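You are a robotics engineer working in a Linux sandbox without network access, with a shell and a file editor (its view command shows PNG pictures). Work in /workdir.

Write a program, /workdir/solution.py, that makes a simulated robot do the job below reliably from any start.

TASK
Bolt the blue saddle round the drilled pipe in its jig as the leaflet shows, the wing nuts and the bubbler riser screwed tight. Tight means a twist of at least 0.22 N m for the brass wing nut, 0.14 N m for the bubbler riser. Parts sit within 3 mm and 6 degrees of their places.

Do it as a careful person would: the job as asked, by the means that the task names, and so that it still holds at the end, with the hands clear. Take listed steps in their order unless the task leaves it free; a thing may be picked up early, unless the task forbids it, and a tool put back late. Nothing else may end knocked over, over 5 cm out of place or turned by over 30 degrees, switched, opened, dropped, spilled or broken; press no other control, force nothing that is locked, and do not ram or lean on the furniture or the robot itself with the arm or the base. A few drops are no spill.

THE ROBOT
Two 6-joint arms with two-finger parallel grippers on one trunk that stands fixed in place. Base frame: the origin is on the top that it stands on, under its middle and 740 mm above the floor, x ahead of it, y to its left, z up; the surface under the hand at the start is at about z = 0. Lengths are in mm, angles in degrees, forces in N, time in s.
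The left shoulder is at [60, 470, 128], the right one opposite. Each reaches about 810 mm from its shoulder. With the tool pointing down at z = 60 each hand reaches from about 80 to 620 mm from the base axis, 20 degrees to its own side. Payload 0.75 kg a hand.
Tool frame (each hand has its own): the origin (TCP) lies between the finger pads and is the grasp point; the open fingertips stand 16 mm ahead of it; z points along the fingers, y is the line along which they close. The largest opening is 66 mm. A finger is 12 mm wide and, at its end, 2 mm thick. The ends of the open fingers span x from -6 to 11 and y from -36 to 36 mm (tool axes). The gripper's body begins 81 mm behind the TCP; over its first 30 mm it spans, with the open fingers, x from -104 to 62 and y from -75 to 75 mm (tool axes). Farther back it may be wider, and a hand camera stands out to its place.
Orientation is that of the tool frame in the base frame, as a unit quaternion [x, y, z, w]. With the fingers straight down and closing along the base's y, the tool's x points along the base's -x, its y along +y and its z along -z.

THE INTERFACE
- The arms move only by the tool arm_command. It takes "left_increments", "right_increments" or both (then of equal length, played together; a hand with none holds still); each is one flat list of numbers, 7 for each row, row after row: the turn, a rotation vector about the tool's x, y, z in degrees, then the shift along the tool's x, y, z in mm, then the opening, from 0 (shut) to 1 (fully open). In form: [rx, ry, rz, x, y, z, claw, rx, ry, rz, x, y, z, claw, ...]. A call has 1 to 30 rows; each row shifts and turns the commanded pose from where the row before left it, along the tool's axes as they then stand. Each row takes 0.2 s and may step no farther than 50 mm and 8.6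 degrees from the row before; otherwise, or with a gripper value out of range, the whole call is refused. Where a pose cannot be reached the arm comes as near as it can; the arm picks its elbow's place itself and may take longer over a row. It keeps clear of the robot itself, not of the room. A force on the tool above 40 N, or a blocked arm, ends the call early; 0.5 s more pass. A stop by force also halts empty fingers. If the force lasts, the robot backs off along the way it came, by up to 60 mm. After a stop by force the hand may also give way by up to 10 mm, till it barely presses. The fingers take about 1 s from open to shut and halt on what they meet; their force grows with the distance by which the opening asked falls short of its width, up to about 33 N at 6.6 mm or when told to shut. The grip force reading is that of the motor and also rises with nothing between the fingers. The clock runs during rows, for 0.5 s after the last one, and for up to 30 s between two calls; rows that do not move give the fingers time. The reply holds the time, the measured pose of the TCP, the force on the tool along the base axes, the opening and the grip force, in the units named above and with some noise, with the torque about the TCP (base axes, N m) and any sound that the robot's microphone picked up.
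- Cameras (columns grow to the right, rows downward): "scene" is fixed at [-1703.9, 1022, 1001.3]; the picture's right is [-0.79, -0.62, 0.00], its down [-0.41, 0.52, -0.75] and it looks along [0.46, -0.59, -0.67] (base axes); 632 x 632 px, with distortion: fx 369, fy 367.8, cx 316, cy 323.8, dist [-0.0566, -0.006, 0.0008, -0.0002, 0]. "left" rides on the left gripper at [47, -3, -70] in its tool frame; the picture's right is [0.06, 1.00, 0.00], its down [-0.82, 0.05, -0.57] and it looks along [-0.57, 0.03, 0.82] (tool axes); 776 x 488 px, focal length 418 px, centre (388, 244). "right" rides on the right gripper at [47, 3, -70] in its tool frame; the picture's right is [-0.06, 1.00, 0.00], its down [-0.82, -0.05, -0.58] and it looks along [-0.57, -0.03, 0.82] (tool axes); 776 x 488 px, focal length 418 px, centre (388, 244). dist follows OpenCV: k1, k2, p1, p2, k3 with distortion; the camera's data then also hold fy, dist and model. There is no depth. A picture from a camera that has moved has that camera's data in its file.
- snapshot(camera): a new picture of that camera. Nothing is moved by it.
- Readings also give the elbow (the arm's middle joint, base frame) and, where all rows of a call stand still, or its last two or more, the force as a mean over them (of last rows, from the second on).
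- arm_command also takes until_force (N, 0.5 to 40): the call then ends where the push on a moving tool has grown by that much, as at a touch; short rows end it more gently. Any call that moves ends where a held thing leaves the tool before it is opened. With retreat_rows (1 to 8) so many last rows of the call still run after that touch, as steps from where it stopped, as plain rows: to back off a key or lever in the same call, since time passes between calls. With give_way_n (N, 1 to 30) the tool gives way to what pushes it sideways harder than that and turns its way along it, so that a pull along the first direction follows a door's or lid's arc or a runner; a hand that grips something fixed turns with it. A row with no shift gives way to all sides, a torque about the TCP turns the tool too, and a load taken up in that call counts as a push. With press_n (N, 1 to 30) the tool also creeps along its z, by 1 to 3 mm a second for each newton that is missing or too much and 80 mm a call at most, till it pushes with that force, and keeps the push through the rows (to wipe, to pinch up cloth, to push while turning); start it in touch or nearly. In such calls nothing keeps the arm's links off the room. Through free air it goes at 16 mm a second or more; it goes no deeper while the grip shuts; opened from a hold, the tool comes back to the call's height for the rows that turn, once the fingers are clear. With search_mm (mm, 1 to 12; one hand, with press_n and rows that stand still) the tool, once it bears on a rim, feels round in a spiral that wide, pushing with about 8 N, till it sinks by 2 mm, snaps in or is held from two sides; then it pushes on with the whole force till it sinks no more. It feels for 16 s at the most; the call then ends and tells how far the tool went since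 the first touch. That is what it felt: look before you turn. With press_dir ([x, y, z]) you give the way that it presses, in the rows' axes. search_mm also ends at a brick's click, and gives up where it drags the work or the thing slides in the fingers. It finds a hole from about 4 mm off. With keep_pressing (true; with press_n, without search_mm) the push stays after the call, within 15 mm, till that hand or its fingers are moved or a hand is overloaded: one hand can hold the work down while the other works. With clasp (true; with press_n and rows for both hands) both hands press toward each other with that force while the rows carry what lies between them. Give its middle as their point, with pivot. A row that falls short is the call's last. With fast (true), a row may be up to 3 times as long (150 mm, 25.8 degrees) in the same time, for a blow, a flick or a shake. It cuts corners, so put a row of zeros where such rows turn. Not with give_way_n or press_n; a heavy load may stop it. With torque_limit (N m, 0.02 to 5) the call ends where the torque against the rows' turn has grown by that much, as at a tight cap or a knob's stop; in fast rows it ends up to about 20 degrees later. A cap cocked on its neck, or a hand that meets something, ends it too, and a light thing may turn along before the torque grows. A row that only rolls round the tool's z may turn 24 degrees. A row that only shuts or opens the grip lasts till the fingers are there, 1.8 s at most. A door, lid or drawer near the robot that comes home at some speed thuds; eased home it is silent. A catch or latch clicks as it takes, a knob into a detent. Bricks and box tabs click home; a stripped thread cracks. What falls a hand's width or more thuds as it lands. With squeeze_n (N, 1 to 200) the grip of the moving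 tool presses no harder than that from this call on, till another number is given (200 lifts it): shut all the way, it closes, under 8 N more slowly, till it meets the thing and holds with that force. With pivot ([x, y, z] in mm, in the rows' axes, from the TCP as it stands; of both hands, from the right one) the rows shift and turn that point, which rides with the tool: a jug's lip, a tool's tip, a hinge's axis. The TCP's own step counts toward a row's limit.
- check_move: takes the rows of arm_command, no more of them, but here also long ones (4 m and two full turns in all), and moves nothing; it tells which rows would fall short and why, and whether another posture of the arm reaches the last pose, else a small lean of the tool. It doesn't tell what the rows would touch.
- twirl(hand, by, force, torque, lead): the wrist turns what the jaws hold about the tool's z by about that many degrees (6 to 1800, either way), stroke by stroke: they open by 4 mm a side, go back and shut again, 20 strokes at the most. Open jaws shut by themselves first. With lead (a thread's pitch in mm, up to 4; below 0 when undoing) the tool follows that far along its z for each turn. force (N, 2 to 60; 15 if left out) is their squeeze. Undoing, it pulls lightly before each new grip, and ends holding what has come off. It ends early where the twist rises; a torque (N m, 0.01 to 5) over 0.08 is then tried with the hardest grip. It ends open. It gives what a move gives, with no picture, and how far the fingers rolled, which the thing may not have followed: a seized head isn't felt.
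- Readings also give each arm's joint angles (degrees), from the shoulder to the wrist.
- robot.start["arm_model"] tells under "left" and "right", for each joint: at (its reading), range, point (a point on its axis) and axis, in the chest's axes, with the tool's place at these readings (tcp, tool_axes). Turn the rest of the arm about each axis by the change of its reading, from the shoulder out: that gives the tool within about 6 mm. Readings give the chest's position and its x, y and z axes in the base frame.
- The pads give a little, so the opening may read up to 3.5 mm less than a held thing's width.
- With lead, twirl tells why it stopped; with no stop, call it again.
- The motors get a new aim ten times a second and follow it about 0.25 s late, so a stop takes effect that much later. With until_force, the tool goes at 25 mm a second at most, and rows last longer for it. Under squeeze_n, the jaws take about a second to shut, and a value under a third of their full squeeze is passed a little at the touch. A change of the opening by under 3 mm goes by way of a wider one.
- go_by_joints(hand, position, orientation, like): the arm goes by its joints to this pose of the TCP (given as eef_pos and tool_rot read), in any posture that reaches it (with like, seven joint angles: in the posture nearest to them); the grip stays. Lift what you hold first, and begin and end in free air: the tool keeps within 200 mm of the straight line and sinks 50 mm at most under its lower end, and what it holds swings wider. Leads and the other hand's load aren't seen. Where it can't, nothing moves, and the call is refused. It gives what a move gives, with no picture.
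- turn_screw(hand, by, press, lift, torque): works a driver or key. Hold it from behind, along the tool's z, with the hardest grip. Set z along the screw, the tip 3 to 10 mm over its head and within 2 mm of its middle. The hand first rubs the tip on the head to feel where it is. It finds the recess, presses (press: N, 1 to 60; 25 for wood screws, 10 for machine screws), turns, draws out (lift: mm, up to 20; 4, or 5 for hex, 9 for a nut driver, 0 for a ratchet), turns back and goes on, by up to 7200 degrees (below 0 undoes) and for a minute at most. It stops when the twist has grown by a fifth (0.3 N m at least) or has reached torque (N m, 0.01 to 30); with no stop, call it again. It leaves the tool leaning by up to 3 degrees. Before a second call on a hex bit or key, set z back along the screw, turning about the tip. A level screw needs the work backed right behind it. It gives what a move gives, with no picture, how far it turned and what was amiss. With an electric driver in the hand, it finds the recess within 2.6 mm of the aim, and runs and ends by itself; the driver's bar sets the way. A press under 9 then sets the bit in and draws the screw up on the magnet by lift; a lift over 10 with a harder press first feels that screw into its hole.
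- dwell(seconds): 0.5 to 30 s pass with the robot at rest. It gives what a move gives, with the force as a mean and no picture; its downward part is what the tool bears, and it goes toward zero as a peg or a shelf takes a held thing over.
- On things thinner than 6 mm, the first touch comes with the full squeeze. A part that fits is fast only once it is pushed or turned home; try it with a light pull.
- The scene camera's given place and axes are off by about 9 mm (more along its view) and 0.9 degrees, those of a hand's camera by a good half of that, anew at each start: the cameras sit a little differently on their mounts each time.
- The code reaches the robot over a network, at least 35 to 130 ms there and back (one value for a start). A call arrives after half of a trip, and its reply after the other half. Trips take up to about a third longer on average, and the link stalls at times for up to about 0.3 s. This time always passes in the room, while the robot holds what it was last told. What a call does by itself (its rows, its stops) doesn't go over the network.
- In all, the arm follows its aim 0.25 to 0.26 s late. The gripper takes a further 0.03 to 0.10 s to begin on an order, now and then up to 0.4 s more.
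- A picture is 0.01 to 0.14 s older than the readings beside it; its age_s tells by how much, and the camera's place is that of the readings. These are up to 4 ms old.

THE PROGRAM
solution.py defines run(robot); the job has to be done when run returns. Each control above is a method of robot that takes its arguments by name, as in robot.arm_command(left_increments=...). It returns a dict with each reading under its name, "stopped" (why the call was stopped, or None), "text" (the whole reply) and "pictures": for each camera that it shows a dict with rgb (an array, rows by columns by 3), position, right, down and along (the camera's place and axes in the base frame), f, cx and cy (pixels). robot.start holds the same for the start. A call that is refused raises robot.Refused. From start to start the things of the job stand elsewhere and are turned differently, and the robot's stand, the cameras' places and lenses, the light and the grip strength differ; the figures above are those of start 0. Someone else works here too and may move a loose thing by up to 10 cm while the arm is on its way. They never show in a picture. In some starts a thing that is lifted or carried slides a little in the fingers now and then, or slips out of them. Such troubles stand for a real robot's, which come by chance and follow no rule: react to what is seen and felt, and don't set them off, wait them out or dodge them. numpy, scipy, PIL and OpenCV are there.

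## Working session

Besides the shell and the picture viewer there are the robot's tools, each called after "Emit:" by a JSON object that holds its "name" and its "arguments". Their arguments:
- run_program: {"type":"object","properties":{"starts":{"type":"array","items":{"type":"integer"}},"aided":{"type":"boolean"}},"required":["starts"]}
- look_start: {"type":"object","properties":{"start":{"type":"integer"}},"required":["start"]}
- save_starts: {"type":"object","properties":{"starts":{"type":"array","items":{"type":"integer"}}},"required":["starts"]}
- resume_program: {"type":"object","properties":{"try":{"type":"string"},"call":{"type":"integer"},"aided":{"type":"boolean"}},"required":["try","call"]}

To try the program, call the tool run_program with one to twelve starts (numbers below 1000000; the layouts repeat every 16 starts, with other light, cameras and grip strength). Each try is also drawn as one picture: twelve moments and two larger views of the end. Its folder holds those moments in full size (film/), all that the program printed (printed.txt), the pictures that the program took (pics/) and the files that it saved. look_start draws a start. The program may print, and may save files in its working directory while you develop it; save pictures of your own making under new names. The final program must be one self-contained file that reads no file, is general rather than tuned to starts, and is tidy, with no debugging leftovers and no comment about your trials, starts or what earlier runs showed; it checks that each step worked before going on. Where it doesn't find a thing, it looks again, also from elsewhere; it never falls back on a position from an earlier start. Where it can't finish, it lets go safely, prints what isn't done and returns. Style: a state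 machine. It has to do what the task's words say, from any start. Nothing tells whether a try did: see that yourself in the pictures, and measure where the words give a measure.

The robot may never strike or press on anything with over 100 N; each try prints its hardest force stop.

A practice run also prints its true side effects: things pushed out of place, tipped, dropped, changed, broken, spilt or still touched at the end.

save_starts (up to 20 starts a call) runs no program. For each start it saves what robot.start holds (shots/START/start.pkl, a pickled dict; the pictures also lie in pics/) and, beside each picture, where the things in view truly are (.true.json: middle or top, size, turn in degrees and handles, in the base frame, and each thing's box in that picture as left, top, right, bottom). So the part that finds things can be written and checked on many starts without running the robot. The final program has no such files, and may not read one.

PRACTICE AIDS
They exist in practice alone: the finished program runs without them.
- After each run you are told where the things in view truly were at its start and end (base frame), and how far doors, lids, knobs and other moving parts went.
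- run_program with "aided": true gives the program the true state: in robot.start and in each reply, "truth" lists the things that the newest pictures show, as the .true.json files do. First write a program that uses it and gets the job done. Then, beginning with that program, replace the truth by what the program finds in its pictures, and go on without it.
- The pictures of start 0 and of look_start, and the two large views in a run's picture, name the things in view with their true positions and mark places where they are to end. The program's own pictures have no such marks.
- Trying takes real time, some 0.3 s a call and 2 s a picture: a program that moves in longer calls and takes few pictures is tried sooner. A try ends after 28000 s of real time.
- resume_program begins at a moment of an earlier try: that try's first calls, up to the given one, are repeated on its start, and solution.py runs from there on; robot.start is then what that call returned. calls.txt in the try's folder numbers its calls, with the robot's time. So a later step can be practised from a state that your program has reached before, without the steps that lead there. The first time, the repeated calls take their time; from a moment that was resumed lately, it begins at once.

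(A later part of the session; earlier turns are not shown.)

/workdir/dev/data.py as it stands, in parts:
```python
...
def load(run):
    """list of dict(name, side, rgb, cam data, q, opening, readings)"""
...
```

```bash
cd /workdir; cat src/d_kin.py src/e_arm.py src/f_models.py
```

```text
# ---------------------------------------------------------------- the right arm's kinematics

SHOULDER = np.array([60.0, -470.0, 128.0])
UPPER_ARM, FOREARM, HAND = np.array([60.0, 0.0, 300.0]), 300.0, 200.0
JOINT_LOW = np.array([-175.0, -104.0, 2.0, -175.0, -105.0, -175.0])
JOINT_HIGH = np.array([175.0, 70.0, 178.0, 175.0, 126.0, 175.0])
CAMERA_MOUNT = pose(47.3, 2.8, -69.95, -26.88, -28.45, 90.24)


def forward(q):
    return (pose(*SHOULDER, rz=q[0]) @ pose(ry=q[1]) @ pose(*UPPER_ARM, ry=q[2]) @ pose(z=FOREARM, rz=q[3])
            @ pose(ry=q[4]) @ pose(z=HAND, rz=q[5]))


def joints_for(tool):
    """Elbow-up joint angles for a tool pose; beyond its reach, those of the stretched arm."""
    wrist = tool[:3, 3] - HAND * tool[:3, 2] - SHOULDER
    upper, span = norm(UPPER_ARM), norm(wrist)
    swing = np.degrees(np.arctan2(wrist[1], wrist[0]))
    dip = np.degrees(np.arctan2(norm(wrist[:2]), wrist[2]))
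    at_shoulder, at_wrist = (np.degrees(np.arccos(np.clip((a * a + span * span - b * b) / (2 * a * span), -1, 1)))
                             for a, b in ((upper, FOREARM), (FOREARM, upper)))
    lift = dip - at_shoulder - np.degrees(np.arctan2(UPPER_ARM[0], UPPER_ARM[2]))
    rest = (turn([0, 0, swing]) @ turn([0, dip + at_wrist, 0])).T @ tool[:3, :3]
    return np.r_[swing, lift, dip + at_wrist - lift, np.degrees(
        [np.arctan2(rest[1, 2], rest[0, 2]), np.arccos(np.clip(rest[2, 2], -1, 1)), np.arctan2(rest[2, 1], -rest[2, 0])])]
# ---------------------------------------------------------------- the arm

FULL_OPENING = 66.0
DOWN = np.diag([-1.0, 1.0, -1.0, 1.0])


class Trouble(Exception):
    """A step did not work out."""


def finger_solids(opening):
    """Both fingers in the tool frame: the tapered blades first, then their knuckles."""
    blades, knuckles = [], []
    for side in (-1, 1):
        rings = []
        for z, back, front, inner, outer in ((-42.0, -22.6, 20.1, 5.9, 27.4), (15.95, -1.2, 8.9, -0.1, 1.3)):
            y0, y1 = sorted(side * (opening / 2 + y) for y in (inner, outer))
            rings.append([(back, y0, z), (front, y0, z), (front, y1, z), (back, y1, z)])
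        blades.append(Solid(rings, lines={0: 0.0}))
        knuckles.append(block(-25, 25.5, side * (opening / 2 + 6), side * (opening / 2 + 45), -55, -42, trust=0))
    return blades + knuckles


class Arm:
    """The right arm. Poses given to it and taken from it are true ones: the calibration is applied here.

    The joints stick, so each is commanded past its goal by a lead that depends on the way it moves.
    """

    def __init__(self, robot):
        self.robot = robot
        self.offsets, self.mount, self.base = np.zeros(6), CAMERA_MOUNT, np.eye(4)
        camera = self.camera_as_read(robot.start["pictures"]["right"])
        self.bias = (camera @ inv(CAMERA_MOUNT))[:3, 3] - robot.start["right_eef_pos"]
        self.take(robot.start)
        self.command, self.claw = self.read, self.opening
        self.learned = np.zeros((2, 6))

    @staticmethod
    def camera_as_read(data):
        u, _, v = np.linalg.svd(np.array([data["right"], data["down"], data["along"]], float).T)
        return frame(data["position"], u @ v)

    def take(self, reply):
        self.reply = reply
        self.read = frame(self.bias + reply["right_eef_pos"], Rotation.from_quat(reply["right_tool_rot"]).as_matrix())
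        self.opening = reply["right_opening"]

    @property
    def q(self):
        return joints_for(self.read) + self.offsets

    @property
    def tool(self):
        return self.base @ forward(self.q)

    def joints(self, tool):
        return joints_for(inv(self.base) @ tool)

    def look(self):
        data = self.robot.snapshot(camera="right")["pictures"]["right"]
        self.read = self.camera_as_read(data) @ inv(CAMERA_MOUNT)
        return self.develop(data, self.opening)

    def develop(self, data, opening):
        picture = Picture(data)
        picture.q_read = joints_for(self.camera_as_read(data) @ inv(CAMERA_MOUNT))
        picture.opening = opening
        self.register(picture)
        return picture

    def register(self, picture, margin=4):
        """Give the picture its true pose and mark what the fingers cover."""
        picture.tool = self.base @ forward(picture.q_read + self.offsets)
        picture.camera = picture.tool @ self.mount
        picture.view = inv(picture.camera)
        mask = np.zeros(picture.blind.shape, np.uint8)
        for solid in finger_solids(picture.opening):
            corners = picture.project(apply(inv(self.mount), solid.rings.reshape(-1, 3)))
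            cv2.fillConvexPoly(mask, cv2.convexHull(np.rint(corners).astype(np.int32)), 1)
        picture.set_blind(cv2.dilate(mask, cv2.getStructuringElement(cv2.MORPH_ELLIPSE, (2 * margin + 1,) * 2)) > 0)

    def lead(self, q, way):
        reach = (306 * np.sin(np.radians(q[1] + 11.3)) + FOREARM * np.sin(np.radians(q[1] + q[2]))) / 100
        rising = np.array([0.2, 0.0, 0.2, 0.05, 0.05, 0.2]) + self.learned[1]
        falling = np.array([-0.2, min(-0.4, 0.6 - 0.45 * reach), -0.65, -0.05, -0.05, -0.2]) + self.learned[0]
        return np.where(way > 0, rising, falling)

    def path(self, start, goal, step, swing):
        """Evenly spaced poses up to goal; the roll goes the way that stays within the wrist's range."""
        axis = np.cross(start[:3, 2], goal[:3, 2])
        tip = np.degrees(np.arctan2(norm(axis), start[:3, 2] @ goal[:3, 2])) * unit(axis)
        roll = yaw_of((turn(tip) @ start[:3, :3]).T @ goal[:3, :3])
        wrist = joints_for(goal)[5] - joints_for(start)[5]
        roll = wrist + wrap(roll - wrist)
        shift = goal[:3, 3] - start[:3, 3]
        count = max(1, int(np.ceil(max(norm(shift) / step, np.hypot(norm(tip), roll) / swing))))
        return [frame(start[:3, 3] + k * shift, turn(k * tip) @ start[:3, :3] @ turn([0, 0, k * roll]))
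                for k in np.arange(1, count + 1) / count]

    def send(self, commands, claw=None, hold=0, **options):
        """Play commanded poses, given as they would be read."""
        self.claw = self.claw if claw is None else claw
        grip = float(np.clip(self.claw / FULL_OPENING, 0, 1))
        longer = 3 if options.get("fast") else 1
        rows = []
        for command in commands:
            step = six(inv(self.command) @ command)
            pieces = int(max(norm(step[:3]) / 49.0, norm(step[3:]) / 8.4) / longer) + 1
            for k in range(pieces, 0, -1):
                step = six(inv(self.command) @ command) / k
                step = np.r_[step[:3].round(1), step[3:].round(2)]
                rows.append([*step[3:], *step[:3], grip])
                self.command = self.command @ pose(*step)
        rows += [[0.0] * 6 + [grip]] * hold
        for first in range(0, len(rows), 30):
            self.take(self.robot.arm_command(
                right_increments=[float(v) for row in rows[first:first + 30] for v in row], **options))
            if self.reply["stopped"] or "out of reach" in self.reply["text"]:
                self.command = self.read
                return False
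        return True

    def follow(self, poses, claw=None, hold=0, learn=True, slack=0.12, **options):
        """Go through true poses, leading each joint by its friction."""
        at, aim = self.q, joints_for(self.command) + self.offsets
        way, turned_at, commands = np.zeros(6), at, []
        for target in poses:
            q = self.joints(target)
            moving = np.abs(q - at) > slack
            turned_at = np.where(moving & (np.sign(q - at) != way), at, turned_at)
            way, at = np.where(moving, np.sign(q - at), way), np.where(moving, q, at)
            aim = np.where(moving, q + self.lead(q, way), aim)
            commands.append(forward(np.clip(aim - self.offsets, JOINT_LOW + 0.5, JOINT_HIGH - 0.5)))
        done = self.send(commands, claw, hold, **options)
        if done and learn:
            for j in np.flatnonzero(np.abs(at - turned_at) > 0.6):
                miss = np.clip(at[j] - self.q[j], -0.6, 0.6)
                self.learned[:, j] += miss * np.where([way[j] < 0, way[j] > 0], 0.5, 0.15)
            self.learned = np.clip(self.learned, -1.2, 1.2)
        return done

    def move(self, *goals, step=40.0, swing=7.5, **how):
        poses, start = [], self.tool
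        for goal in goals:
            poses += self.path(start, goal, step, swing)
            start = goal
        return self.follow(poses, **how)

    def settle(self, goal, point=(0, 0, 0), within=0.35, height=1.0, tries=10):
        """Creep with the three big joints until a point of the tool stands where the goal has it."""
        wanted = apply(goal, point)
        for _ in range(tries):
            q = self.q
            at, jacobian = slopes(lambda big: apply(self.base @ forward(np.r_[big, q[3:]]), point), q[:3])
            miss = wanted - at
            if norm(miss[:2]) < within and abs(miss[2]) < height:
                return True
            miss[2] *= abs(miss[2]) > 0.6 * height
            weight = np.array([1, 1, 0.4])
            change = np.linalg.solve((jacobian.T * weight ** 2) @ jacobian + np.eye(3), jacobian.T @ (weight ** 2 * miss))
            way = np.r_[np.sign(change), 0, 0, 0]
            aim = joints_for(self.command) + self.offsets
            edge = q + self.lead(q, way) - 0.12 * way
            for j in np.flatnonzero(np.abs(change) * norm(jacobian.T * weight) > 0.5 * within):
                aim[j] = way[j] * (max(way[j] * aim[j], way[j] * edge[j]) + np.clip(0.8 * abs(change[j]), 0.05, 1.0))
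            target = forward(aim - self.offsets)
            if not self.send([nudged(self.command, 0.7 * gap(target, self.command)), target]):
                break
        return False

    def resync(self):
        """Make the commanded pose known again after the robot has changed it. For free air only."""
        aim = forward(joints_for(self.read) + (self.lead(self.q, 1) + self.lead(self.q, -1)) / 2)
        try:
            self.take(self.robot.go_by_joints(
                hand="right", position=(aim[:3, 3] - self.bias).tolist(),
                orientation=Rotation.from_matrix(aim[:3, :3]).as_quat().tolist(), like=self.reply["right_joint angles"]))
            self.command = aim
        except self.robot.Refused:
            self.command = self.read
# ---------------------------------------------------------------- the things of the job

POST_X, POST_TOP, BOARD_TOP = 40.0, 40.0, 16.0
FLANGE, FLANGE_GAP, PIPE_RADIUS = 4.6, 2.5, 16.7


def jig_solids():
    """x runs from post to post, y along the pipe."""
    solids = [block(-62.2, 62.2, -125.15, 125.15, 0, BOARD_TOP, lines={0: 0.15})]
    for a in (-1, 1):
        post = [circle(13, BOARD_TOP), circle(13, POST_TOP), hexagon(14.4, POST_TOP), hexagon(14.4, POST_TOP - 5)]
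        solids += [Solid(post, trust=0.15, lines={0: 0, 1: 2, 2: 1, 3: 0}).moved(pose(x=a * POST_X)),
                   block(-29.85, 29.85, a * 101.4, a * 115.9, BOARD_TOP, 50.3, trust=0.5, lines={0: 0}),
                   block(-29.85, 29.85, a * 80.1, a * 101.4, BOARD_TOP, 28.8, trust=0.3, lines={0: 0})]
        for b in (-1, 1):
            solids += [block(b * 17.8, b * 29.85, a * 80.1, a * 101.4, 28.8, 44.1, trust=0.3, lines={0: 0}),
                       spot(3.4, 12, 2).moved(pose(b * 53.5, a * 116.8, BOARD_TOP + 0.3))]
    return solids


def arch():
    """Half a saddle, about the pipe's axis (x)."""
    inner, outer, top = 16.9, 21.4, FLANGE_GAP + FLANGE
    a, b = (np.linspace(s, np.pi - s, 13) for s in (np.arcsin(top / outer), np.arcsin(FLANGE_GAP / inner)))
    bend = np.c_[-outer * np.cos(a), outer * np.sin(a), -inner * np.cos(b), inner * np.sin(b)]
    return strap(24, [(-53, top, -53, FLANGE_GAP), *bend, (53, top, 53, FLANGE_GAP)])


def bolt_holes(z):
    return [spot(4.75, trust=1.5).moved(pose(y=side * POST_X, z=z)) for side in (-1, 1)]


def pipe_solids():
    mouth = circle(6.2, 0, 24)
    mouth[:, 2] = np.sqrt(PIPE_RADIUS ** 2 - mouth[:, 1] ** 2)
    tube = lathe([(13.3, -100), (PIPE_RADIUS, -100), (PIPE_RADIUS, 100), (13.3, 100)], 48, lines={0: 0.5, 3: 0.5})
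    return [tube.moved(pose(ry=90)), Solid([mouth, mouth + [0, 0, 0.02]], trust=0, lines={1: 3})]


def nut_solids():
    wing = [(7.6, 4.2), (11.2, 6.5), (15.4, 12), (17.25, 19.1), (15.1, 22.6), (9.8, 22.1), (8.8, 20.4), (6.25, 12.7)]
    wing = Solid([[(x, y, z) for x, z in wing] for y in (1.5, -1.5)])
    return [lathe([(8.15, 0), (6.65, 12.7), (4.25, 12.7), (4.25, 1)], 24, lines={0: 0.3, 3: 0}), wing, wing.moved(pose(rz=180))]


def rack_solids():
    """The board with a ridge under each washer and a holder at its other end."""
    ridges = [block(-22, 22, y - 4, y + 4, 8, 16, trust=0.3, lines={0: 0}) for y in RIDGES]
    holder = lathe([(12, 8), (12, 16), (6.35, 16), (6.35, 8)], 24, trust=0.5, lines={0: 0, 3: 0})
    return [block(-26, 26, -85, 85, 0, 8, lines={0: 0.2}), *ridges, holder.moved(pose(y=55))]


RIDGES = (0.0, -55.0)
JIG = Mesh(jig_solids())
RACK = Mesh(rack_solids())
BOLT = Mesh([Solid([hexagon(13.05, 0, 6), hexagon(13.05, 5.3, 6)], lines={0: 0.2}),
             lathe([(4, 5.3), (4, 29.3), (3, 31.2)], 24, lines={0: 0.3, 2: 1.5})])
LOWER = Mesh([arch().moved(pose(z=22.2, ry=180)), block(-24, 24, -11.75, 11.75, 0, 4, trust=0.2), *bolt_holes(19.7)])
PIPE = Mesh(pipe_solids())
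GROMMET = Mesh([lathe([(5.5, 0), (5.5, 8.5), (11, 8.5), (11, 10.8), (7, 10.8), (7, 20.3), (6.2, 21.2), (3.3, 21.2), (3.3, 12)],
                      24, lines={0: 0.2, 3: 0.4, 4: 0.2, 6: 0.3, 7: 2, 8: 0})])
OUTLET = Mesh([arch().moved(pose(z=-FLANGE_GAP)), *bolt_holes(FLANGE),
               lathe([(14.55, 12), (14.55, 43.4), (14, 44), (11.9, 44), (10.9, 43), (10.9, 22)], lines={0: 0, 5: 0})])
WASHER = Mesh([lathe([(10, 0), (10, 1.8), (4.5, 1.8), (4.5, 0)], 32, lines={0: 0.1, 3: 0})])
NUT = Mesh(nut_solids())
RISER = Mesh([lathe([(10.25, 0), (10.5, 14), (10.5, 62.3), (13.25, 62.3), (13, 80), (6, 80), (6, 84.5), (11, 84.5),
                     (11, 86.5), (4, 88)], lines={0: 0.4, 1: 0, 3: 0.5, 5: 0, 6: 0, 9: 0})])
```

```bash
cd /workdir; cat src/g_calib.py; cat dev/common.py dev/x4.py dev/wrap.py dev/build.py dev/lib.py
```

```text
# ---------------------------------------------------------------- calibration at the jig

def grid(*axes):
    return np.stack(np.meshgrid(*axes, indexing="ij"), -1).reshape(-1, len(axes))


def precision(*sigmas):
    return np.diag(1 / np.concatenate([np.atleast_1d(s) for s in sigmas]).astype(float) ** 2)


def viewpoint(target, distance, yaw, pitch=0.0, roll=0.0, off_axis=18.0):
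    """The tool pose that shows the target in the free part of the picture, ahead of the fingers."""
    axes = pose(rz=yaw) @ pose(ry=-pitch) @ pose(rx=roll) @ DOWN
    sight = np.array([-np.sin(np.radians(off_axis)), 0, np.cos(np.radians(off_axis))])
    return frame(np.asarray(target) - axes[:3, :3] @ (distance * sight + CAMERA_MOUNT[:3, 3]), axes)


def radial(azimuth, radius, height, pitch=0.0, spin=0.0):
    """A tool pose in polar terms about the shoulder; the fingers point outward by pitch."""
    return pose(*SHOULDER[:2], rz=azimuth) @ pose(radius, 0, height, ry=-pitch) @ pose(rz=spin) @ DOWN


class Calibration:
    """What the readings miss, from pictures of the jig and of the fingers.

    x holds five joint offsets, the camera's seat (6), the height and lean of the arm's base (3) and the jig's place (3).
    """

    SIGMAS = np.r_[1.5, 1.5, [3] * 3, [6] * 3, [0.35] * 3, 1.5, 0.4, 0.4, 15, 15, 5]
    READING_NOISE = np.diag(np.r_[[0.15] * 3, [0.06] * 3] ** 2)

    def __init__(self, arm):
        self.arm = arm
        self.x, self.mean, self.information = np.zeros(17), np.zeros(17), precision(self.SIGMAS)
        self.covariance = np.linalg.inv(self.information)
        self.sightings = []

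    @property
    def jig(self):
        return pose(*self.x[14:16], rz=self.x[16])

    @staticmethod
    def chain(x):
        """Joint offsets, camera seat and base."""
        base = pose(*SHOULDER + [0, 0, x[11]], *x[12:14]) @ pose(*-SHOULDER)
        return np.r_[0, x[:5]], CAMERA_MOUNT @ pose(*x[5:11]), base

    def jig_in_camera(self, x, q_read):
        offsets, mount, base = self.chain(x)
        return inv(base @ forward(q_read + offsets) @ mount) @ pose(*x[14:16], rz=x[16])

    def see_fingers(self, pictures):
        """The fingertips show where the camera sits on the hand."""
        meshes = [Mesh(finger_solids(p.opening)[:2]) for p in pictures]
        for picture in pictures:
            picture.set_blind(np.broadcast_to(np.arange(picture.height)[:, None] > 330, picture.blind.shape))
        shifts, nominal = grid(*[np.arange(-18, 18.1, 1)] * 3), inv(CAMERA_MOUNT)
        merit = sum(Outline(p, m, nominal, spacing=8).sweep(nominal, -shifts, 4) for p, m in zip(pictures, meshes))
        fit = Fit(lambda x: [(p, m, inv(CAMERA_MOUNT @ pose(*x)), True) for p, m in zip(pictures, meshes)],
                  np.r_[shifts[merit.argmax()], 0, 0, 0], np.zeros(6), 10 * self.information[5:11, 5:11])
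        if max(fit.support.values(), default=0) > 0.45:
            jacobian = slopes(lambda x: apply(inv(CAMERA_MOUNT @ pose(*x)), [4, 0, 10]), fit.x)[1]
            known = jacobian.T @ precision(0.2, 0.2, 0.35) @ jacobian
            self.information[5:11, 5:11] += known
            self.mean[5:11] = np.linalg.solve(self.information[5:11, 5:11], known @ fit.x)
            self.solve()
        for picture in pictures:
            self.arm.register(picture)
        return fit

    def spot_jig(self, picture, near):
        """Look for the jig round a point of the table. Tells whether it was found."""
        blind = picture.blind
        picture.set_blind(np.zeros_like(blind))
        outline = Outline(picture, JIG, picture.view @ pose(*near), spacing=10)
        picture.set_blind(blind)
        shifts = grid(np.arange(-140, 141, 5), np.arange(-200, 201, 5), [0]) @ picture.camera[:3, :3]
        poses = [picture.view @ pose(*near, rz=yaw) for yaw in range(-44, 45, 4)]
        found = picture.camera @ outline.search(poses, shifts, 4)[0]
        self.x[14:] = self.mean[14:] = *found[:2, 3], yaw_of(found)
        self.information[14:, 14:] = precision(60, 60, 15)
        return self.see_jig(picture, spotted=True)

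    def see_jig(self, picture, hiders=(), spotted=False):
        """Take in a picture of the jig; hiders are (mesh, pose in the camera frame). Tells whether it was of use."""
        expected = self.jig_in_camera(self.x, picture.q_read)
        jacobian = slopes(lambda x: gap(self.jig_in_camera(x, picture.q_read), expected), self.x)[1]
        doubt = jacobian @ self.covariance @ jacobian.T + self.READING_NOISE
        outline = Outline(picture, JIG, expected, hiders, spacing=8)
        self.support = 0
        if len(outline.points) < 40:
            return False
        start, blur = np.zeros(6), np.sqrt(doubt[0, 0] + doubt[1, 1]) * picture.f / abs(expected[2, 3])
        if blur > 2.5 and not spotted:
            span, twist = min(3 * blur, 60) * expected[2, 3] / picture.f, min(3 * np.sqrt(doubt[5, 5]), 9)
            poses = [nudged(expected, [0, 0, 0, 0, 0, a]) for a in np.linspace(-twist, twist, 9)]
            start = gap(outline.search(poses, grid(*[np.linspace(-span, span, 31)] * 2, [0]), 4)[0], expected)
        fit = Fit(lambda x: [(picture, JIG, nudged(expected, x), True)] + [(picture, *h, False) for h in hiders],
                  start, np.zeros(6), np.linalg.inv(doubt), (5, 4, 3, 2, 1.5, 1, 1) if blur > 2.5 else (2.5, 1.5, 1, 1))
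        self.support = fit.support.get(0, 0)
        if self.support < 0.5 or fit.x @ np.linalg.solve(doubt, fit.x) > 100:
            return False
        unpulled = fit.x + np.linalg.solve(fit.information + 1e-6 * np.eye(6), np.linalg.solve(doubt, fit.x))
        known = np.linalg.inv(np.linalg.inv(0.15 * fit.information + 1e-6 * np.eye(6)) + self.READING_NOISE)
        self.sightings.append((picture.q_read, nudged(expected, unpulled), known))
        self.solve()
        self.arm.register(picture)
        return True

    def solve(self):
        for _ in range(2):
            information, pull = self.information.copy(), self.information @ (self.mean - self.x)
            for q_read, seen, known in self.sightings:
                miss, jacobian = slopes(lambda x: gap(self.jig_in_camera(x, q_read), seen), self.x)
                known = known / max(1.0, miss @ known @ miss / 20) if len(self.sightings) > 8 else known
                information += jacobian.T @ known @ jacobian
                pull -= jacobian.T @ known @ miss
            self.covariance = np.linalg.inv(information)
            self.x = self.x + self.covariance @ pull
        self.arm.offsets, self.arm.mount, self.arm.base = self.chain(self.x)
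def park_left(robot):
    r=robot.start
    if r['left_eef_pos'][1]<400:
        T=frame(r['left_eef_pos'],Rotation.from_quat(r['left_tool_rot']).as_matrix());rows=[];c=T
        for g in ([*T[:2,3],300],[300,450,300]):
            n=int(norm(g-c[:3,3])/45)+1;d=c[:3,:3].T@(g-c[:3,3])/n;rows+=[0,0,0,*map(float,d),1]*n;c=frame(g,c)
        robot.arm_command(left_increments=rows)
SURVEY=[(50,190,330,-8),(80,190,330,-8),(76,390,320,0),(60,400,320,0),(44,390,320,0),(24,370,320,0),(0,350,320,0),(-20,210,330,-8),(15,200,330,-8)]
TOUR=[(45,-15,0,230),(110,15,0,220),(170,0,10,200),(-60,15,-10,220),(-110,0,0,200),(10,25,15,280),(80,-5,-20,170)]
def body(robot):
    park_left(robot)
    A=Arm(robot);A.resync();C=Calibration(A);P=[]
    A.move(frame([*A.tool[:2,3],330],A.tool))
    for v in SURVEY:
        A.move(radial(*v),hold=1);P.append(A.look())
    f=C.see_fingers([P[0],P[-1]]);print('fingers',f.x,f.support)
    print(C.spot_jig(P[0],[290,-190]),C.support,C.x)
    for p in P[1:]:
        A.register(p);ok=C.see_jig(p);print(ok,round(C.support,2),C.x)
    for yaw,pitch,roll,d in TOUR:
        A.move(viewpoint(apply(C.jig,[0,0,30]),d,yaw,pitch,roll),claw=66,hold=1);p=A.look();ok=C.see_jig(p);print(ok,round(C.support,2),C.x)
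    pickle.dump(C.x,open('cal.pkl','wb'));print('.');print('.')


# ======== dev wrapper
import pickle, contextlib, traceback, time as _time
np.set_printoptions(suppress=True, linewidth=200, precision=2)
class Log:
    def __init__(s,r): s.r=r; s.start=r.start; s.log=[('start',{},s.strip(r.start))]; s.Refused=r.Refused; s.truth={}; s.note(r.start)
    def note(s,d):
        if d.get('truth'): s.last_truth=d['truth']
    def strip(s,d): return {k:({c:{a:b for a,b in p.items() if a!='rgb'} for c,p in v.items()} if k=='pictures' else v) for k,v in d.items()}
    def __getattr__(s,n):
        if n=='last_truth': return []
        def f(**kw):
            d=getattr(s.r,n)(**kw); s.log.append((n,kw,s.strip(d))); s.note(d); return d
        return f
_body=globals().get('body') or run
def run(robot):
    robot=Log(robot);globals()['LOG']=robot
    try:
        with open('out.txt','w') as f, contextlib.redirect_stdout(f):
            try: _body(robot)
            except Exception: traceback.print_exc(file=f); raise
    finally: pickle.dump(robot.log,open('log.pkl','wb'))
    print(''.join(open('out.txt').readlines()[-2:])[-300:])
import glob,sys
"""build.py final | dev | exp file"""
parts=[open(f).read().strip('\n') for f in sorted(glob.glob('/workdir/src/*.py'))]
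s='\n\n\n'.join(parts)+'\n'
if sys.argv[1]!='final':
    for f in sys.argv[2:]: s+='\n\n'+open(f).read()
    s+=open('/workdir/dev/wrap.py').read()
compile(s,'solution.py','exec')
open('/workdir/solution.py','w').write(s)
import glob,sys,os
sys.path.insert(0,'/workdir/dev')
for _f in sorted(glob.glob('/workdir/src/[a-y]_*.py')): exec(compile(open(_f).read(),_f,'exec'))
from data import *
from sheet import sheet
np.set_printoptions(suppress=True,linewidth=170,precision=2)
def pic(v):
    d=dict(v['cam']);d['rgb']=cv2.imread(v['file'])[...,::-1]
    return Picture(d)
def draw(p,items,scale=2,box=None,pad=15,gain=1.0,spacing=3):
    """items: (mesh,t)"""
    im=cv2.resize(np.clip(p.rgb[...,::-1]*float(gain),0,255).astype(np.uint8),None,fx=scale,fy=scale,interpolation=cv2.INTER_CUBIC);allp=[]
    for k,(m,t) in enumerate(items):
        o=Outline(p,m,t,[it for j,it in enumerate(items) if j!=k],spacing)
        if not len(o.points): continue
        px,_=o.place(t)
        if k==0: allp.append(px)
        for u in (px+.5)*scale-.5: cv2.circle(im,(int(round(u[0]*8)),int(round(u[1]*8))),6,[(0,0,255),(255,0,255),(0,255,255),(255,255,0)][k%4],-1,cv2.LINE_AA,3)
    if box=='auto' and allp:
        a=np.concatenate(allp);box=[*np.maximum(a.min(0)-pad,0),*(a.max(0)+pad)]
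    if box is not None and box!='auto':
        b=[max(0,int(x*scale)) for x in box];im=im[b[1]:b[3],b[0]:b[2]]
    return im
def shape_ba(build,P,free,pics,ts,reaches=(3,2,1.5,1,1,1),pose_info=None,others=None,sig=1.0,spacing=3):
    """ts: poses of the object in each camera; each is refined freely (with a weak prior)."""
    P=dict(P);ts=list(ts);n=len(free);P0=dict(P);t0=list(ts)
    for reach in reaches:
        M=build(P);dM=[(build({**P,k:P[k]+.01}).points-M.points)/.01 for k in free]
        H=np.eye(n)/sig**2;g=np.array([P0[k]-P[k] for k in free])/sig**2;blocks=[];rms=[]
        for j,(p,t) in enumerate(zip(pics,ts)):
            o=Outline(p,M,t,others[j] if others else (),spacing)
            if len(o.points)<5: blocks.append(None);continue
            px,nr=o.place(t);off,cl=p.edges_near(px,nr,reach)
            f=lambda pts,tt:(p.project(apply(tt,pts))*nr).sum(1)
            b,Jp=slopes(lambda x:f(o.points,nudged(t,x)),np.zeros(6))
            e=M.ends[o.edges]
            Js=np.stack([(f(o.points+.01*(d[e[:,0]]*(1-o.share)+d[e[:,1]]*o.share),t)-b)/.01 for d in dM],1)
            w=o.weights*cl/(1+(off/(.55*reach))**2);rms.append(np.sqrt((w*off**2).sum()/w.sum()))
            I=np.eye(6)*.01 if pose_info is None else pose_info
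            A=Jp.T@(Jp*w[:,None])+I;B=Jp.T@(Js*w[:,None]);c=Jp.T@(w*off)+I@gap(t0[j],t)
            H+=Js.T@(Js*w[:,None])-B.T@np.linalg.solve(A,B);g+=Js.T@(w*off)-B.T@np.linalg.solve(A,c);blocks.append((A,B,c))
        d=np.linalg.solve(H,g)
        for k,x in zip(free,d): P[k]+=x
        ts=[t if b is None else nudged(t,np.linalg.solve(b[0],b[2]-b[1]@d)) for t,b in zip(ts,blocks)]
    print('rms',round(np.mean(rms),3),{k:round(float(P[k]),2) for k in P})
    return P,ts
def dark_blind(p):
    p.blind=cv2.dilate(cv2.morphologyEx((p.smooth.max(2)-p.smooth.min(2)<12).astype(np.uint8)*(p.smooth.max(2)<75),cv2.MORPH_OPEN,np.ones((15,15))),np.ones((9,9)))>0
    return p
```

```bash
cd /workdir; cat dev/data.py dev/sheet.py dev/lay.py; cat runs/009_start2/calls.txt | head -50; cat runs/009_start2/out.txt; python3 -c "
import pickle
L=pickle.load(open('runs/009_start2/log.pkl','rb'))
print(L[0][2]['left_eef_pos'])
for n,k,d in L[:12]:
    print(n, {a:(len(b) if isinstance(b,list) else b) for a,b in k.items()}, d.get('stopped'), d.get('left_eef_pos'), d.get('right_eef_pos'))
    print('   ', d['text'][:300].replace('\n',' | '))
"
```

```text
import pickle,glob,cv2,numpy as np,json
def load(run):
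    """list of dict(name, side, rgb, cam data, q, opening, readings)"""
    d=glob.glob(f'/workdir/runs/{run:03d}_*')[0] if isinstance(run,int) else run
    log=pickle.load(open(d+'/log.pkl','rb'))
    files=sorted(f for f in glob.glob(d+'/pics/*.png') if not f.split('/')[-1].startswith('000_'))
    out=[];last=log[0][2];k=0
    for n,kw,r in log[1:]:
        if n=='snapshot':
            side=kw['camera'];c=r['pictures'][side]
            out.append(dict(file=files[k],side=side,cam=c,read=last,truth=r.get('truth'),q=np.delete(last[side+'_joint angles'],2),opening=last[side+'_opening']));k+=1
        elif 'right_eef_pos' in r: last=r
    return out,log
def camT(c):
    T=np.eye(4);T[:3,:3]=np.array([c['right'],c['down'],c['along']]).T
    u,_,v=np.linalg.svd(T[:3,:3]);T[:3,:3]=u@v;T[:3,3]=c['position'];return T
import cv2,numpy as np,sys
def sheet(files,cols,scale=1.0,out='/workdir/v/a.png',crop=None,label=True):
    ims=[]
    for f in files:
        im=cv2.imread(f) if isinstance(f,str) else f
        if crop: im=im[crop[1]:crop[3],crop[0]:crop[2]]
        im=cv2.resize(im,None,fx=scale,fy=scale,interpolation=cv2.INTER_AREA if scale<1 else cv2.INTER_CUBIC)
        if label and isinstance(f,str): cv2.putText(im,f.split('/')[-1][:-4],(3,14),0,.45,(0,255,255),1)
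        ims.append(im)
    h=max(i.shape[0] for i in ims);w=max(i.shape[1] for i in ims)
    ims=[cv2.copyMakeBorder(i,0,h-i.shape[0],0,w-i.shape[1],0) for i in ims]
    while len(ims)%cols: ims.append(np.zeros_like(ims[0]))
    cv2.imwrite(out,np.vstack([np.hstack(ims[i:i+cols]) for i in range(0,len(ims),cols)]))
if __name__=='__main__':
    sheet(sys.argv[3:],int(sys.argv[1]),float(sys.argv[2]))
from lib import *
ims=[];ALL={}
for s in range(16):
    T={}
    for f in glob.glob(f'/workdir/shots/{s}/pics/*.true.json'):
        t=json.load(open(f))
        for o in (t if isinstance(t,list) else t['things']): T[(o['name'],*o['centre'][:2])]=o
    ALL[s]=list(T.values())
    im=np.full((480,380,3),255,np.uint8);f=lambda p:(int((p[0]+60)*.46),int((330-p[1])*.38*1.0))
    f=lambda p:(int((p[0]+100)*.42),int((300-p[1])*.42))
    for o in T.values():
        c=pose(*o['centre'],rz=o['yaw']);a,b=np.array(o['size'][:2])/2
        col={'saddle bolt':(0,0,0),'brass wing nut':(0,160,200),'bubbler riser':(0,160,0),'orange grommet':(0,100,255),'saddle outlet':(255,0,0),'lower saddle half':(255,150,0),'drilled pipe':(200,0,200),'washer board':(30,80,130)}.get(o['name'],(170,170,170))
        cv2.polylines(im,[np.array([f(p) for p in apply(c,[[a,b,0],[a,-b,0],[-a,-b,0],[-a,b,0]])])],True,col,1+(col!=(170,170,170)))
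    cv2.circle(im,f(SHOULDER),4,(0,0,255),-1);cv2.circle(im,f(SHOULDER),int(590*.42),(200,200,255),1);cv2.circle(im,f([0,0]),19,(0,0,255),1);cv2.putText(im,str(s),(5,20),0,.7,(0,0,255),2);cv2.rectangle(im,(0,0),(379,479),(0,0,0))
    ims.append(im)
sheet(ims,4,1)
1 0.9 s arm_command
2 1.8 s go_by_joints
3 2.6 s arm_command
4 4.9 s arm_command
5 5.0 s snapshot
6 6.7 s arm_command
7 6.8 s snapshot
8 8.9 s arm_command
9 9.0 s snapshot
10 10.1 s arm_command
11 10.3 s snapshot
12 11.2 s arm_command
13 11.3 s snapshot
14 12.2 s arm_command
15 12.3 s snapshot
16 15.4 s arm_command
17 15.5 s snapshot
18 17.4 s arm_command
19 17.6 s snapshot
20 19.6 s arm_command
21 19.8 s snapshot
22 26.9 s arm_command
23 27.0 s snapshot
24 30.1 s arm_command
25 30.2 s snapshot
26 33.2 s arm_command
27 33.4 s snapshot
28 36.7 s arm_command
29 36.8 s snapshot
30 39.4 s arm_command
31 39.5 s snapshot
32 42.4 s arm_command
33 42.5 s snapshot
34 45.9 s arm_command
35 46.0 s snapshot
fingers [ 2.74  0.12 -0.2   0.11 -0.06  0.65] {0: np.float64(0.8064062285874517), 1: np.float64(0.8355909604322056)}
True 0.8720066942645803 [  -0.13   -0.12    3.66   -0.27   -0.27    2.65   -0.09   -0.22   -0.      0.06    0.03    0.01    0.06    0.06  294.34 -181.97    0.93]
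True 0.89 [   0.09   -0.28    3.55   -0.39   -1.      2.63   -0.08   -0.22    0.01    0.07    0.03    0.06    0.04    0.09  294.06 -179.38    1.6 ]
True 0.89 [  -0.16    0.01    3.37   -0.63   -0.62    2.53    0.03   -0.2     0.07    0.13    0.07    0.09    0.06    0.15  296.07 -181.17    1.1 ]
True 0.82 [  -0.3     0.11    3.37   -0.7    -0.63    2.5     0.09   -0.19    0.11    0.14    0.09    0.16    0.05    0.19  295.87 -181.23    1.07]
True 0.82 [  -0.37    0.17    3.36   -0.73   -0.64    2.49    0.13   -0.18    0.13    0.15    0.09    0.2     0.05    0.22  295.74 -181.26    1.05]
True 0.83 [  -0.42    0.19    3.36   -0.75   -0.63    2.49    0.16   -0.17    0.15    0.15    0.09    0.23    0.05    0.25  295.66 -181.29    1.03]
False 0 [  -0.42    0.19    3.36   -0.75   -0.63    2.49    0.16   -0.17    0.15    0.15    0.09    0.23    0.05    0.25  295.66 -181.29    1.03]
True 0.85 [  -0.42    0.19    3.39   -0.81   -0.63    2.56    0.22   -0.16    0.19    0.11    0.06    0.29    0.05    0.27  295.78 -180.95    1.04]
True 0.85 [  -0.32    0.11    3.37   -0.8    -0.65    2.52    0.27   -0.15    0.22    0.14    0.08    0.38    0.11    0.29  295.75 -180.71    1.05]
True 0.92 [  -0.53    0.32    3.23   -0.87   -0.72    2.23    0.17   -0.19    0.14    0.3     0.2     1.05    0.03    0.35  295.83 -180.8     0.97]
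True 0.93 [  -0.57    0.35    3.05   -0.77   -0.72    2.      0.02   -0.14    0.01    0.47    0.3     1.34   -0.05    0.34  296.13 -181.42    0.93]
True 0.8 [  -0.5     0.3     3.04   -0.76   -0.73    1.96    0.01   -0.12    0.01    0.48    0.32    1.3    -0.04    0.3   296.29 -181.42    0.94]
True 0.91 [  -0.53    0.3     3.02   -0.74   -0.74    1.89    0.06   -0.08    0.02    0.49    0.34    1.34   -0.05    0.34  296.22 -181.5     0.93]
True 0.8 [  -0.54    0.32    3.03   -0.75   -0.75    1.89    0.08   -0.07    0.03    0.48    0.34    1.5    -0.06    0.36  296.12 -181.5     0.93]
True 0.83 [  -0.62    0.5     3.     -0.93   -0.7     1.87    0.24    0.1     0.14    0.5     0.35    2.24   -0.05    0.41  296.12 -181.83    0.89]
True 0.83 [  -0.61    0.49    2.99   -0.93   -0.7     1.87    0.3     0.09    0.15    0.5     0.35    2.43   -0.06    0.45  296.09 -181.86    0.88]
.
.
[287.6, 1.7, 226.7]
start {} None [287.6, 1.7, 226.7] [323.7, -428.3, 340.0]
    time_s: 0.0 | left_eef_pos: [287.6, 1.7, 226.7] | left_tool_rot: [0.004, 1.0, 0.011, -0.005] | left_wrist_force: [0.2, 0.0, -0.4] | left_wrist_torque: [0.01, 0.0, -0.01] | left_opening: 66.1 | left_finger_force: 0.0 | left_joint angles: [64.1, 45.2, 0.0, 19.3, 0.1, 116.9, 63.5] | left_elbow: [169.1, 243.2, 295.6] | r
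arm_command {'left_increments': 84} None [286.8, 3.5, 233.8] [323.4, -428.4, 340.0]
    time_s: 0.9 | left_eef_pos: [286.8, 3.5, 233.8] | left_tool_rot: [0.005, 1.0, 0.008, -0.004] | left_wrist_force: [-1.0, 3.2, -0.8] | left_wrist_torque: [-0.06, 0.02, -0.02] | left_opening: 66.1 | left_finger_force: 0.0 | left_joint angles: [64.0, 45.9, 0.0, 16.3, 0.1, 118.9, 63.5] | left_elbow: [171.6, 237.1, 291.7
go_by_joints {'hand': 'right', 'position': 3, 'orientation': 4, 'like': 7} None [286.8, 3.4, 233.9] [323.4, -428.4, 340.0]
    time_s: 1.8 | left_eef_pos: [286.8, 3.4, 233.9] | left_tool_rot: [0.005, 1.0, 0.008, -0.004] | left_wrist_force: [-1.5, 4.0, -0.2] | left_wrist_torque: [-0.02, 0.0, -0.03] | left_opening: 66.1 | left_finger_force: 0.1 | left_joint angles: [64.1, 46.0, 0.0, 16.3, 0.1, 118.9, 63.5] | left_elbow: [171.6, 237.1, 291.7]
arm_command {'right_increments': 7} None [286.8, 3.4, 233.9] [324.1, -428.3, 327.8]
    time_s: 2.6 | left_eef_pos: [286.8, 3.4, 233.9] | left_tool_rot: [0.005, 1.0, 0.008, -0.004] | left_wrist_force: [-1.4, 3.4, -1.0] | left_wrist_torque: [-0.04, 0.02, -0.01] | left_opening: 66.1 | left_finger_force: 0.0 | left_joint angles: [64.1, 46.0, 0.0, 16.2, 0.1, 118.9, 63.5] | left_elbow: [171.6, 237.1, 291.7
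arm_command {'right_increments': 56} None [286.9, 3.3, 233.8] [182.4, -326.0, 329.0]
    time_s: 4.9 | left_eef_pos: [286.9, 3.3, 233.8] | left_tool_rot: [0.005, 1.0, 0.008, -0.004] | left_wrist_force: [-1.2, 2.7, -0.6] | left_wrist_torque: [0.02, 0.03, -0.03] | left_opening: 66.1 | left_finger_force: 0.1 | left_joint angles: [64.1, 46.0, 0.0, 16.2, 0.1, 118.9, 63.5] | left_elbow: [171.2, 239.3, 292.3]
snapshot {'camera': 'right'} None None None
    taken
arm_command {'right_increments': 35} None [286.9, 3.2, 233.8] [93.8, -286.5, 329.1]
    time_s: 6.7 | left_eef_pos: [286.9, 3.2, 233.8] | left_tool_rot: [0.005, 1.0, 0.008, -0.004] | left_wrist_force: [-1.2, 3.0, -0.6] | left_wrist_torque: [-0.04, 0.03, 0.0] | left_opening: 66.1 | left_finger_force: 0.1 | left_joint angles: [64.1, 46.0, 0.0, 16.1, 0.1, 118.9, 63.5] | left_elbow: [171.2, 239.3, 292.3] | 
snapshot {'camera': 'right'} None None None
    taken
arm_command {'right_increments': 49} None [287.0, 3.2, 233.7] [155.3, -93.2, 317.0]
    time_s: 8.9 | left_eef_pos: [287.0, 3.2, 233.7] | left_tool_rot: [0.005, 1.0, 0.008, -0.004] | left_wrist_force: [-1.2, 2.3, -1.4] | left_wrist_torque: [-0.03, 0.02, -0.01] | left_opening: 66.1 | left_finger_force: 0.0 | left_joint angles: [64.1, 46.0, 0.0, 16.1, 0.1, 118.9, 63.5] | left_elbow: [172.7, 239.0, 291.0
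snapshot {'camera': 'right'} None None None
    taken
arm_command {'right_increments': 28} None [287.0, 3.1, 233.7] [198.9, -107.0, 317.6]
    time_s: 10.1 | left_eef_pos: [287.0, 3.1, 233.7] | left_tool_rot: [0.005, 1.0, 0.008, -0.004] | left_wrist_force: [-0.5, 1.7, 0.7] | left_wrist_torque: [0.04, 0.03, 0.02] | left_opening: 66.1 | left_finger_force: 0.0 | left_joint angles: [64.1, 46.1, 0.0, 16.1, 0.1, 118.9, 63.5] | left_elbow: [172.7, 239.0, 291.0] | 
snapshot {'camera': 'right'} None None None
    taken
```

```bash
cd /workdir; ls shots shots/0 shots/0/pics; python3 dev/lay.py 2>&1 | head -80
```

```text
shots:
0
1
10
11
12
13
14
15
2
3
4
5
6
7
8
9

shots/0:
pics
start.pkl

shots/0/pics:
000_left.json
000_left.png
000_left.true.json
000_right.json
000_right.png
000_right.true.json
000_scene.json
000_scene.png
000_scene.true.json
```

```bash
cd /workdir; python3 -c "
import pickle
L=pickle.load(open('runs/009_start2/log.pkl','rb'))
print(L[1][2]['text']); print(L[1][1])
for s in range(16):
    r=pickle.load(open(f'shots/{s}/start.pkl','rb'))
    print(s, r['left_eef_pos'], r['left_joint angles'], r['right_eef_pos'], r['right_joint angles'], r['chest position'])
"
```

```text
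time_s: 0.9
left_eef_pos: [286.8, 3.5, 233.8]
left_tool_rot: [0.005, 1.0, 0.008, -0.004]
left_wrist_force: [-1.0, 3.2, -0.8]
left_wrist_torque: [-0.06, 0.02, -0.02]
left_opening: 66.1
left_finger_force: 0.0
left_joint angles: [64.0, 45.9, 0.0, 16.3, 0.1, 118.9, 63.5]
left_elbow: [171.6, 237.1, 291.7]
left hand out of reach, approached as far as the arm can: row 1 (row 1: joint 5 at its end (1 is at the shoulder); short by 35.0 mm and 0.0 degrees)
right_eef_pos: [323.4, -428.4, 340.0]
right_tool_rot: [0.0, 1.0, -0.002, -0.008]
right_wrist_force: [-0.1, -0.2, 0.8]
right_wrist_torque: [-0.02, -0.07, -0.04]
right_opening: 66.0
right_finger_force: 0.0
right_joint angles: [9.0, -13.2, 0.0, 82.5, 0.0, 111.7, 8.9]
right_elbow: [48.8, -473.6, 435.2]
left joints allow a turn about the tool's z of: [230.0, -110.0]
chest position: [0.0, 0.1, 128.2]
chest axes: [[1.0, 0.0, 0.0], [0.0, 1.0, 0.0], [0.0, 0.0, 1.0]]
{'left_increments': [0, 0, 0, 0.36966531421909654, 0.8047036380106424, -36.63929993341079, 1, 0, 0, 0, 0.36966531421909654, 0.8047036380106424, -36.63929993341079, 1, 0, 0, 0, -0.8862469279976622, 44.8277733407188, 0.9756042721079187, 1, 0, 0, 0, -0.8862469279976622, 44.8277733407188, 0.9756042721079187, 1, 0, 0, 0, -0.8862469279976622, 44.8277733407188, 0.9756042721079187, 1, 0, 0, 0, -0.8862469279976622, 44.8277733407188, 0.9756042721079187, 1, 0, 0, 0, -0.8862469279976622, 44.8277733407188, 0.9756042721079187, 1, 0, 0, 0, -0.8862469279976622, 44.8277733407188, 0.9756042721079187, 1, 0, 0, 0, -0.8862469279976622, 44.8277733407188, 0.9756042721079187, 1, 0, 0, 0, -0.8862469279976622, 44.8277733407188, 0.9756042721079187, 1, 0, 0, 0, -0.8862469279976622, 44.8277733407188, 0.9756042721079187, 1, 0, 0, 0, -0.8862469279976622, 44.8277733407188, 0.9756042721079187, 1]}
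0 [396.3, 471.8, 296.8] [-0.3, -2.2, 0.0, 79.4, 0.0, 103.9, -0.4] [307.6, -462.8, 303.5] [1.7, -18.7, 0.0, 94.9, -0.1, 104.9, 1.6] [-0.2, 0.1, 127.9]
1 [287.3, 14.7, 226.9] [63.5, 37.4, 0.0, 33.9, 0.1, 110.1, 63.0] [300.4, -291.7, 309.0] [36.6, -8.9, 0.0, 84.4, 0.0, 105.6, 36.5] [-0.1, 0.1, 127.7]
2 [287.6, 1.7, 226.7] [64.1, 45.2, 0.0, 19.3, 0.1, 116.9, 63.5] [323.7, -428.3, 340.0] [9.0, -13.2, 0.0, 82.5, 0.0, 111.6, 8.9] [0.0, 0.1, 128.2]
3 [394.0, 470.4, 201.8] [0.1, -3.8, 0.0, 99.5, -0.1, 85.5, 0.2] [314.2, -421.2, 341.4] [10.9, -14.6, 0.0, 83.5, -0.1, 112.1, 10.9] [-0.2, 0.1, 128.0]
4 [394.4, 470.0, 201.7] [0.1, -3.7, 0.0, 99.4, -0.1, 85.5, -0.2] [331.1, -494.9, 333.7] [-5.3, -12.6, 0.0, 83.3, 0.0, 110.4, -5.3] [0.1, -0.1, 128.0]
5 [394.1, 471.9, 201.9] [-0.3, -3.7, 0.0, 99.4, 0.0, 85.5, -0.3] [308.4, -283.1, 326.5] [37.0, -5.7, 0.0, 77.5, -0.1, 109.3, 36.6] [-0.1, -0.0, 127.9]
6 [396.5, 472.2, 304.1] [-0.3, -1.8, 0.0, 77.5, 0.1, 105.5, -0.4] [268.7, -320.8, 312.2] [35.5, -16.7, 0.0, 91.4, 0.1, 106.4, 35.3] [-0.1, 0.1, 127.9]
7 [396.2, 471.3, 288.6] [-0.2, -2.6, 0.0, 81.5, 0.0, 102.3, -0.3] [262.5, -384.7, 294.8] [22.9, -24.3, 0.0, 101.0, -0.1, 104.2, 22.8] [-0.0, -0.2, 128.1]
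8 [288.0, 3.4, 226.3] [63.9, 43.5, 0.0, 22.5, 0.1, 115.3, 63.5] [298.4, -293.8, 328.5] [36.4, -8.3, 0.0, 79.9, 0.0, 109.5, 36.3] [-0.2, 0.1, 128.1]
9 [396.2, 469.3, 281.2] [0.2, -2.8, 0.0, 83.2, -0.1, 100.8, 0.3] [386.7, -456.0, 289.0] [2.5, -4.4, 0.0, 83.5, -0.1, 102.1, 2.3] [-0.1, 0.0, 128.1]
10 [394.7, 468.9, 202.3] [0.3, -3.7, 0.0, 99.3, -0.1, 85.5, 0.2] [394.2, -471.6, 202.1] [-0.3, -3.8, 0.0, 99.4, 0.1, 85.5, -0.3] [0.0, -0.0, 128.0]
11 [394.7, 471.8, 202.2] [-0.3, -3.7, 0.0, 99.3, 0.1, 85.5, -0.4] [291.0, -301.3, 327.3] [36.2, -10.3, 0.0, 82.2, 0.0, 109.2, 36.0] [0.0, -0.1, 127.9]
12 [396.6, 471.0, 292.0] [-0.2, -2.4, 0.0, 80.6, 0.1, 103.0, -0.3] [278.3, -362.5, 297.9] [26.1, -19.9, 0.0, 97.0, 0.1, 103.8, 26.0] [-0.0, -0.0, 127.9]
13 [394.3, 471.8, 201.9] [-0.3, -3.8, 0.0, 99.5, 0.0, 85.4, -0.3] [278.8, -313.1, 339.1] [35.8, -12.8, 0.0, 82.3, -0.1, 111.5, 35.5] [0.0, 0.0, 128.1]
14 [287.5, 11.0, 226.8] [63.6, 39.2, 0.0, 30.6, 0.1, 111.6, 63.1] [280.6, -216.0, 297.7] [49.0, -2.2, 0.0, 79.2, 0.0, 104.2, 48.8] [-0.0, -0.2, 127.9]
15 [396.5, 468.6, 297.6] [0.3, -2.2, 0.0, 79.3, -0.1, 104.0, 0.3] [274.4, -424.6, 303.9] [12.0, -24.0, 0.0, 99.0, -0.1, 105.9, 11.9] [0.2, 0.1, 128.0]
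```

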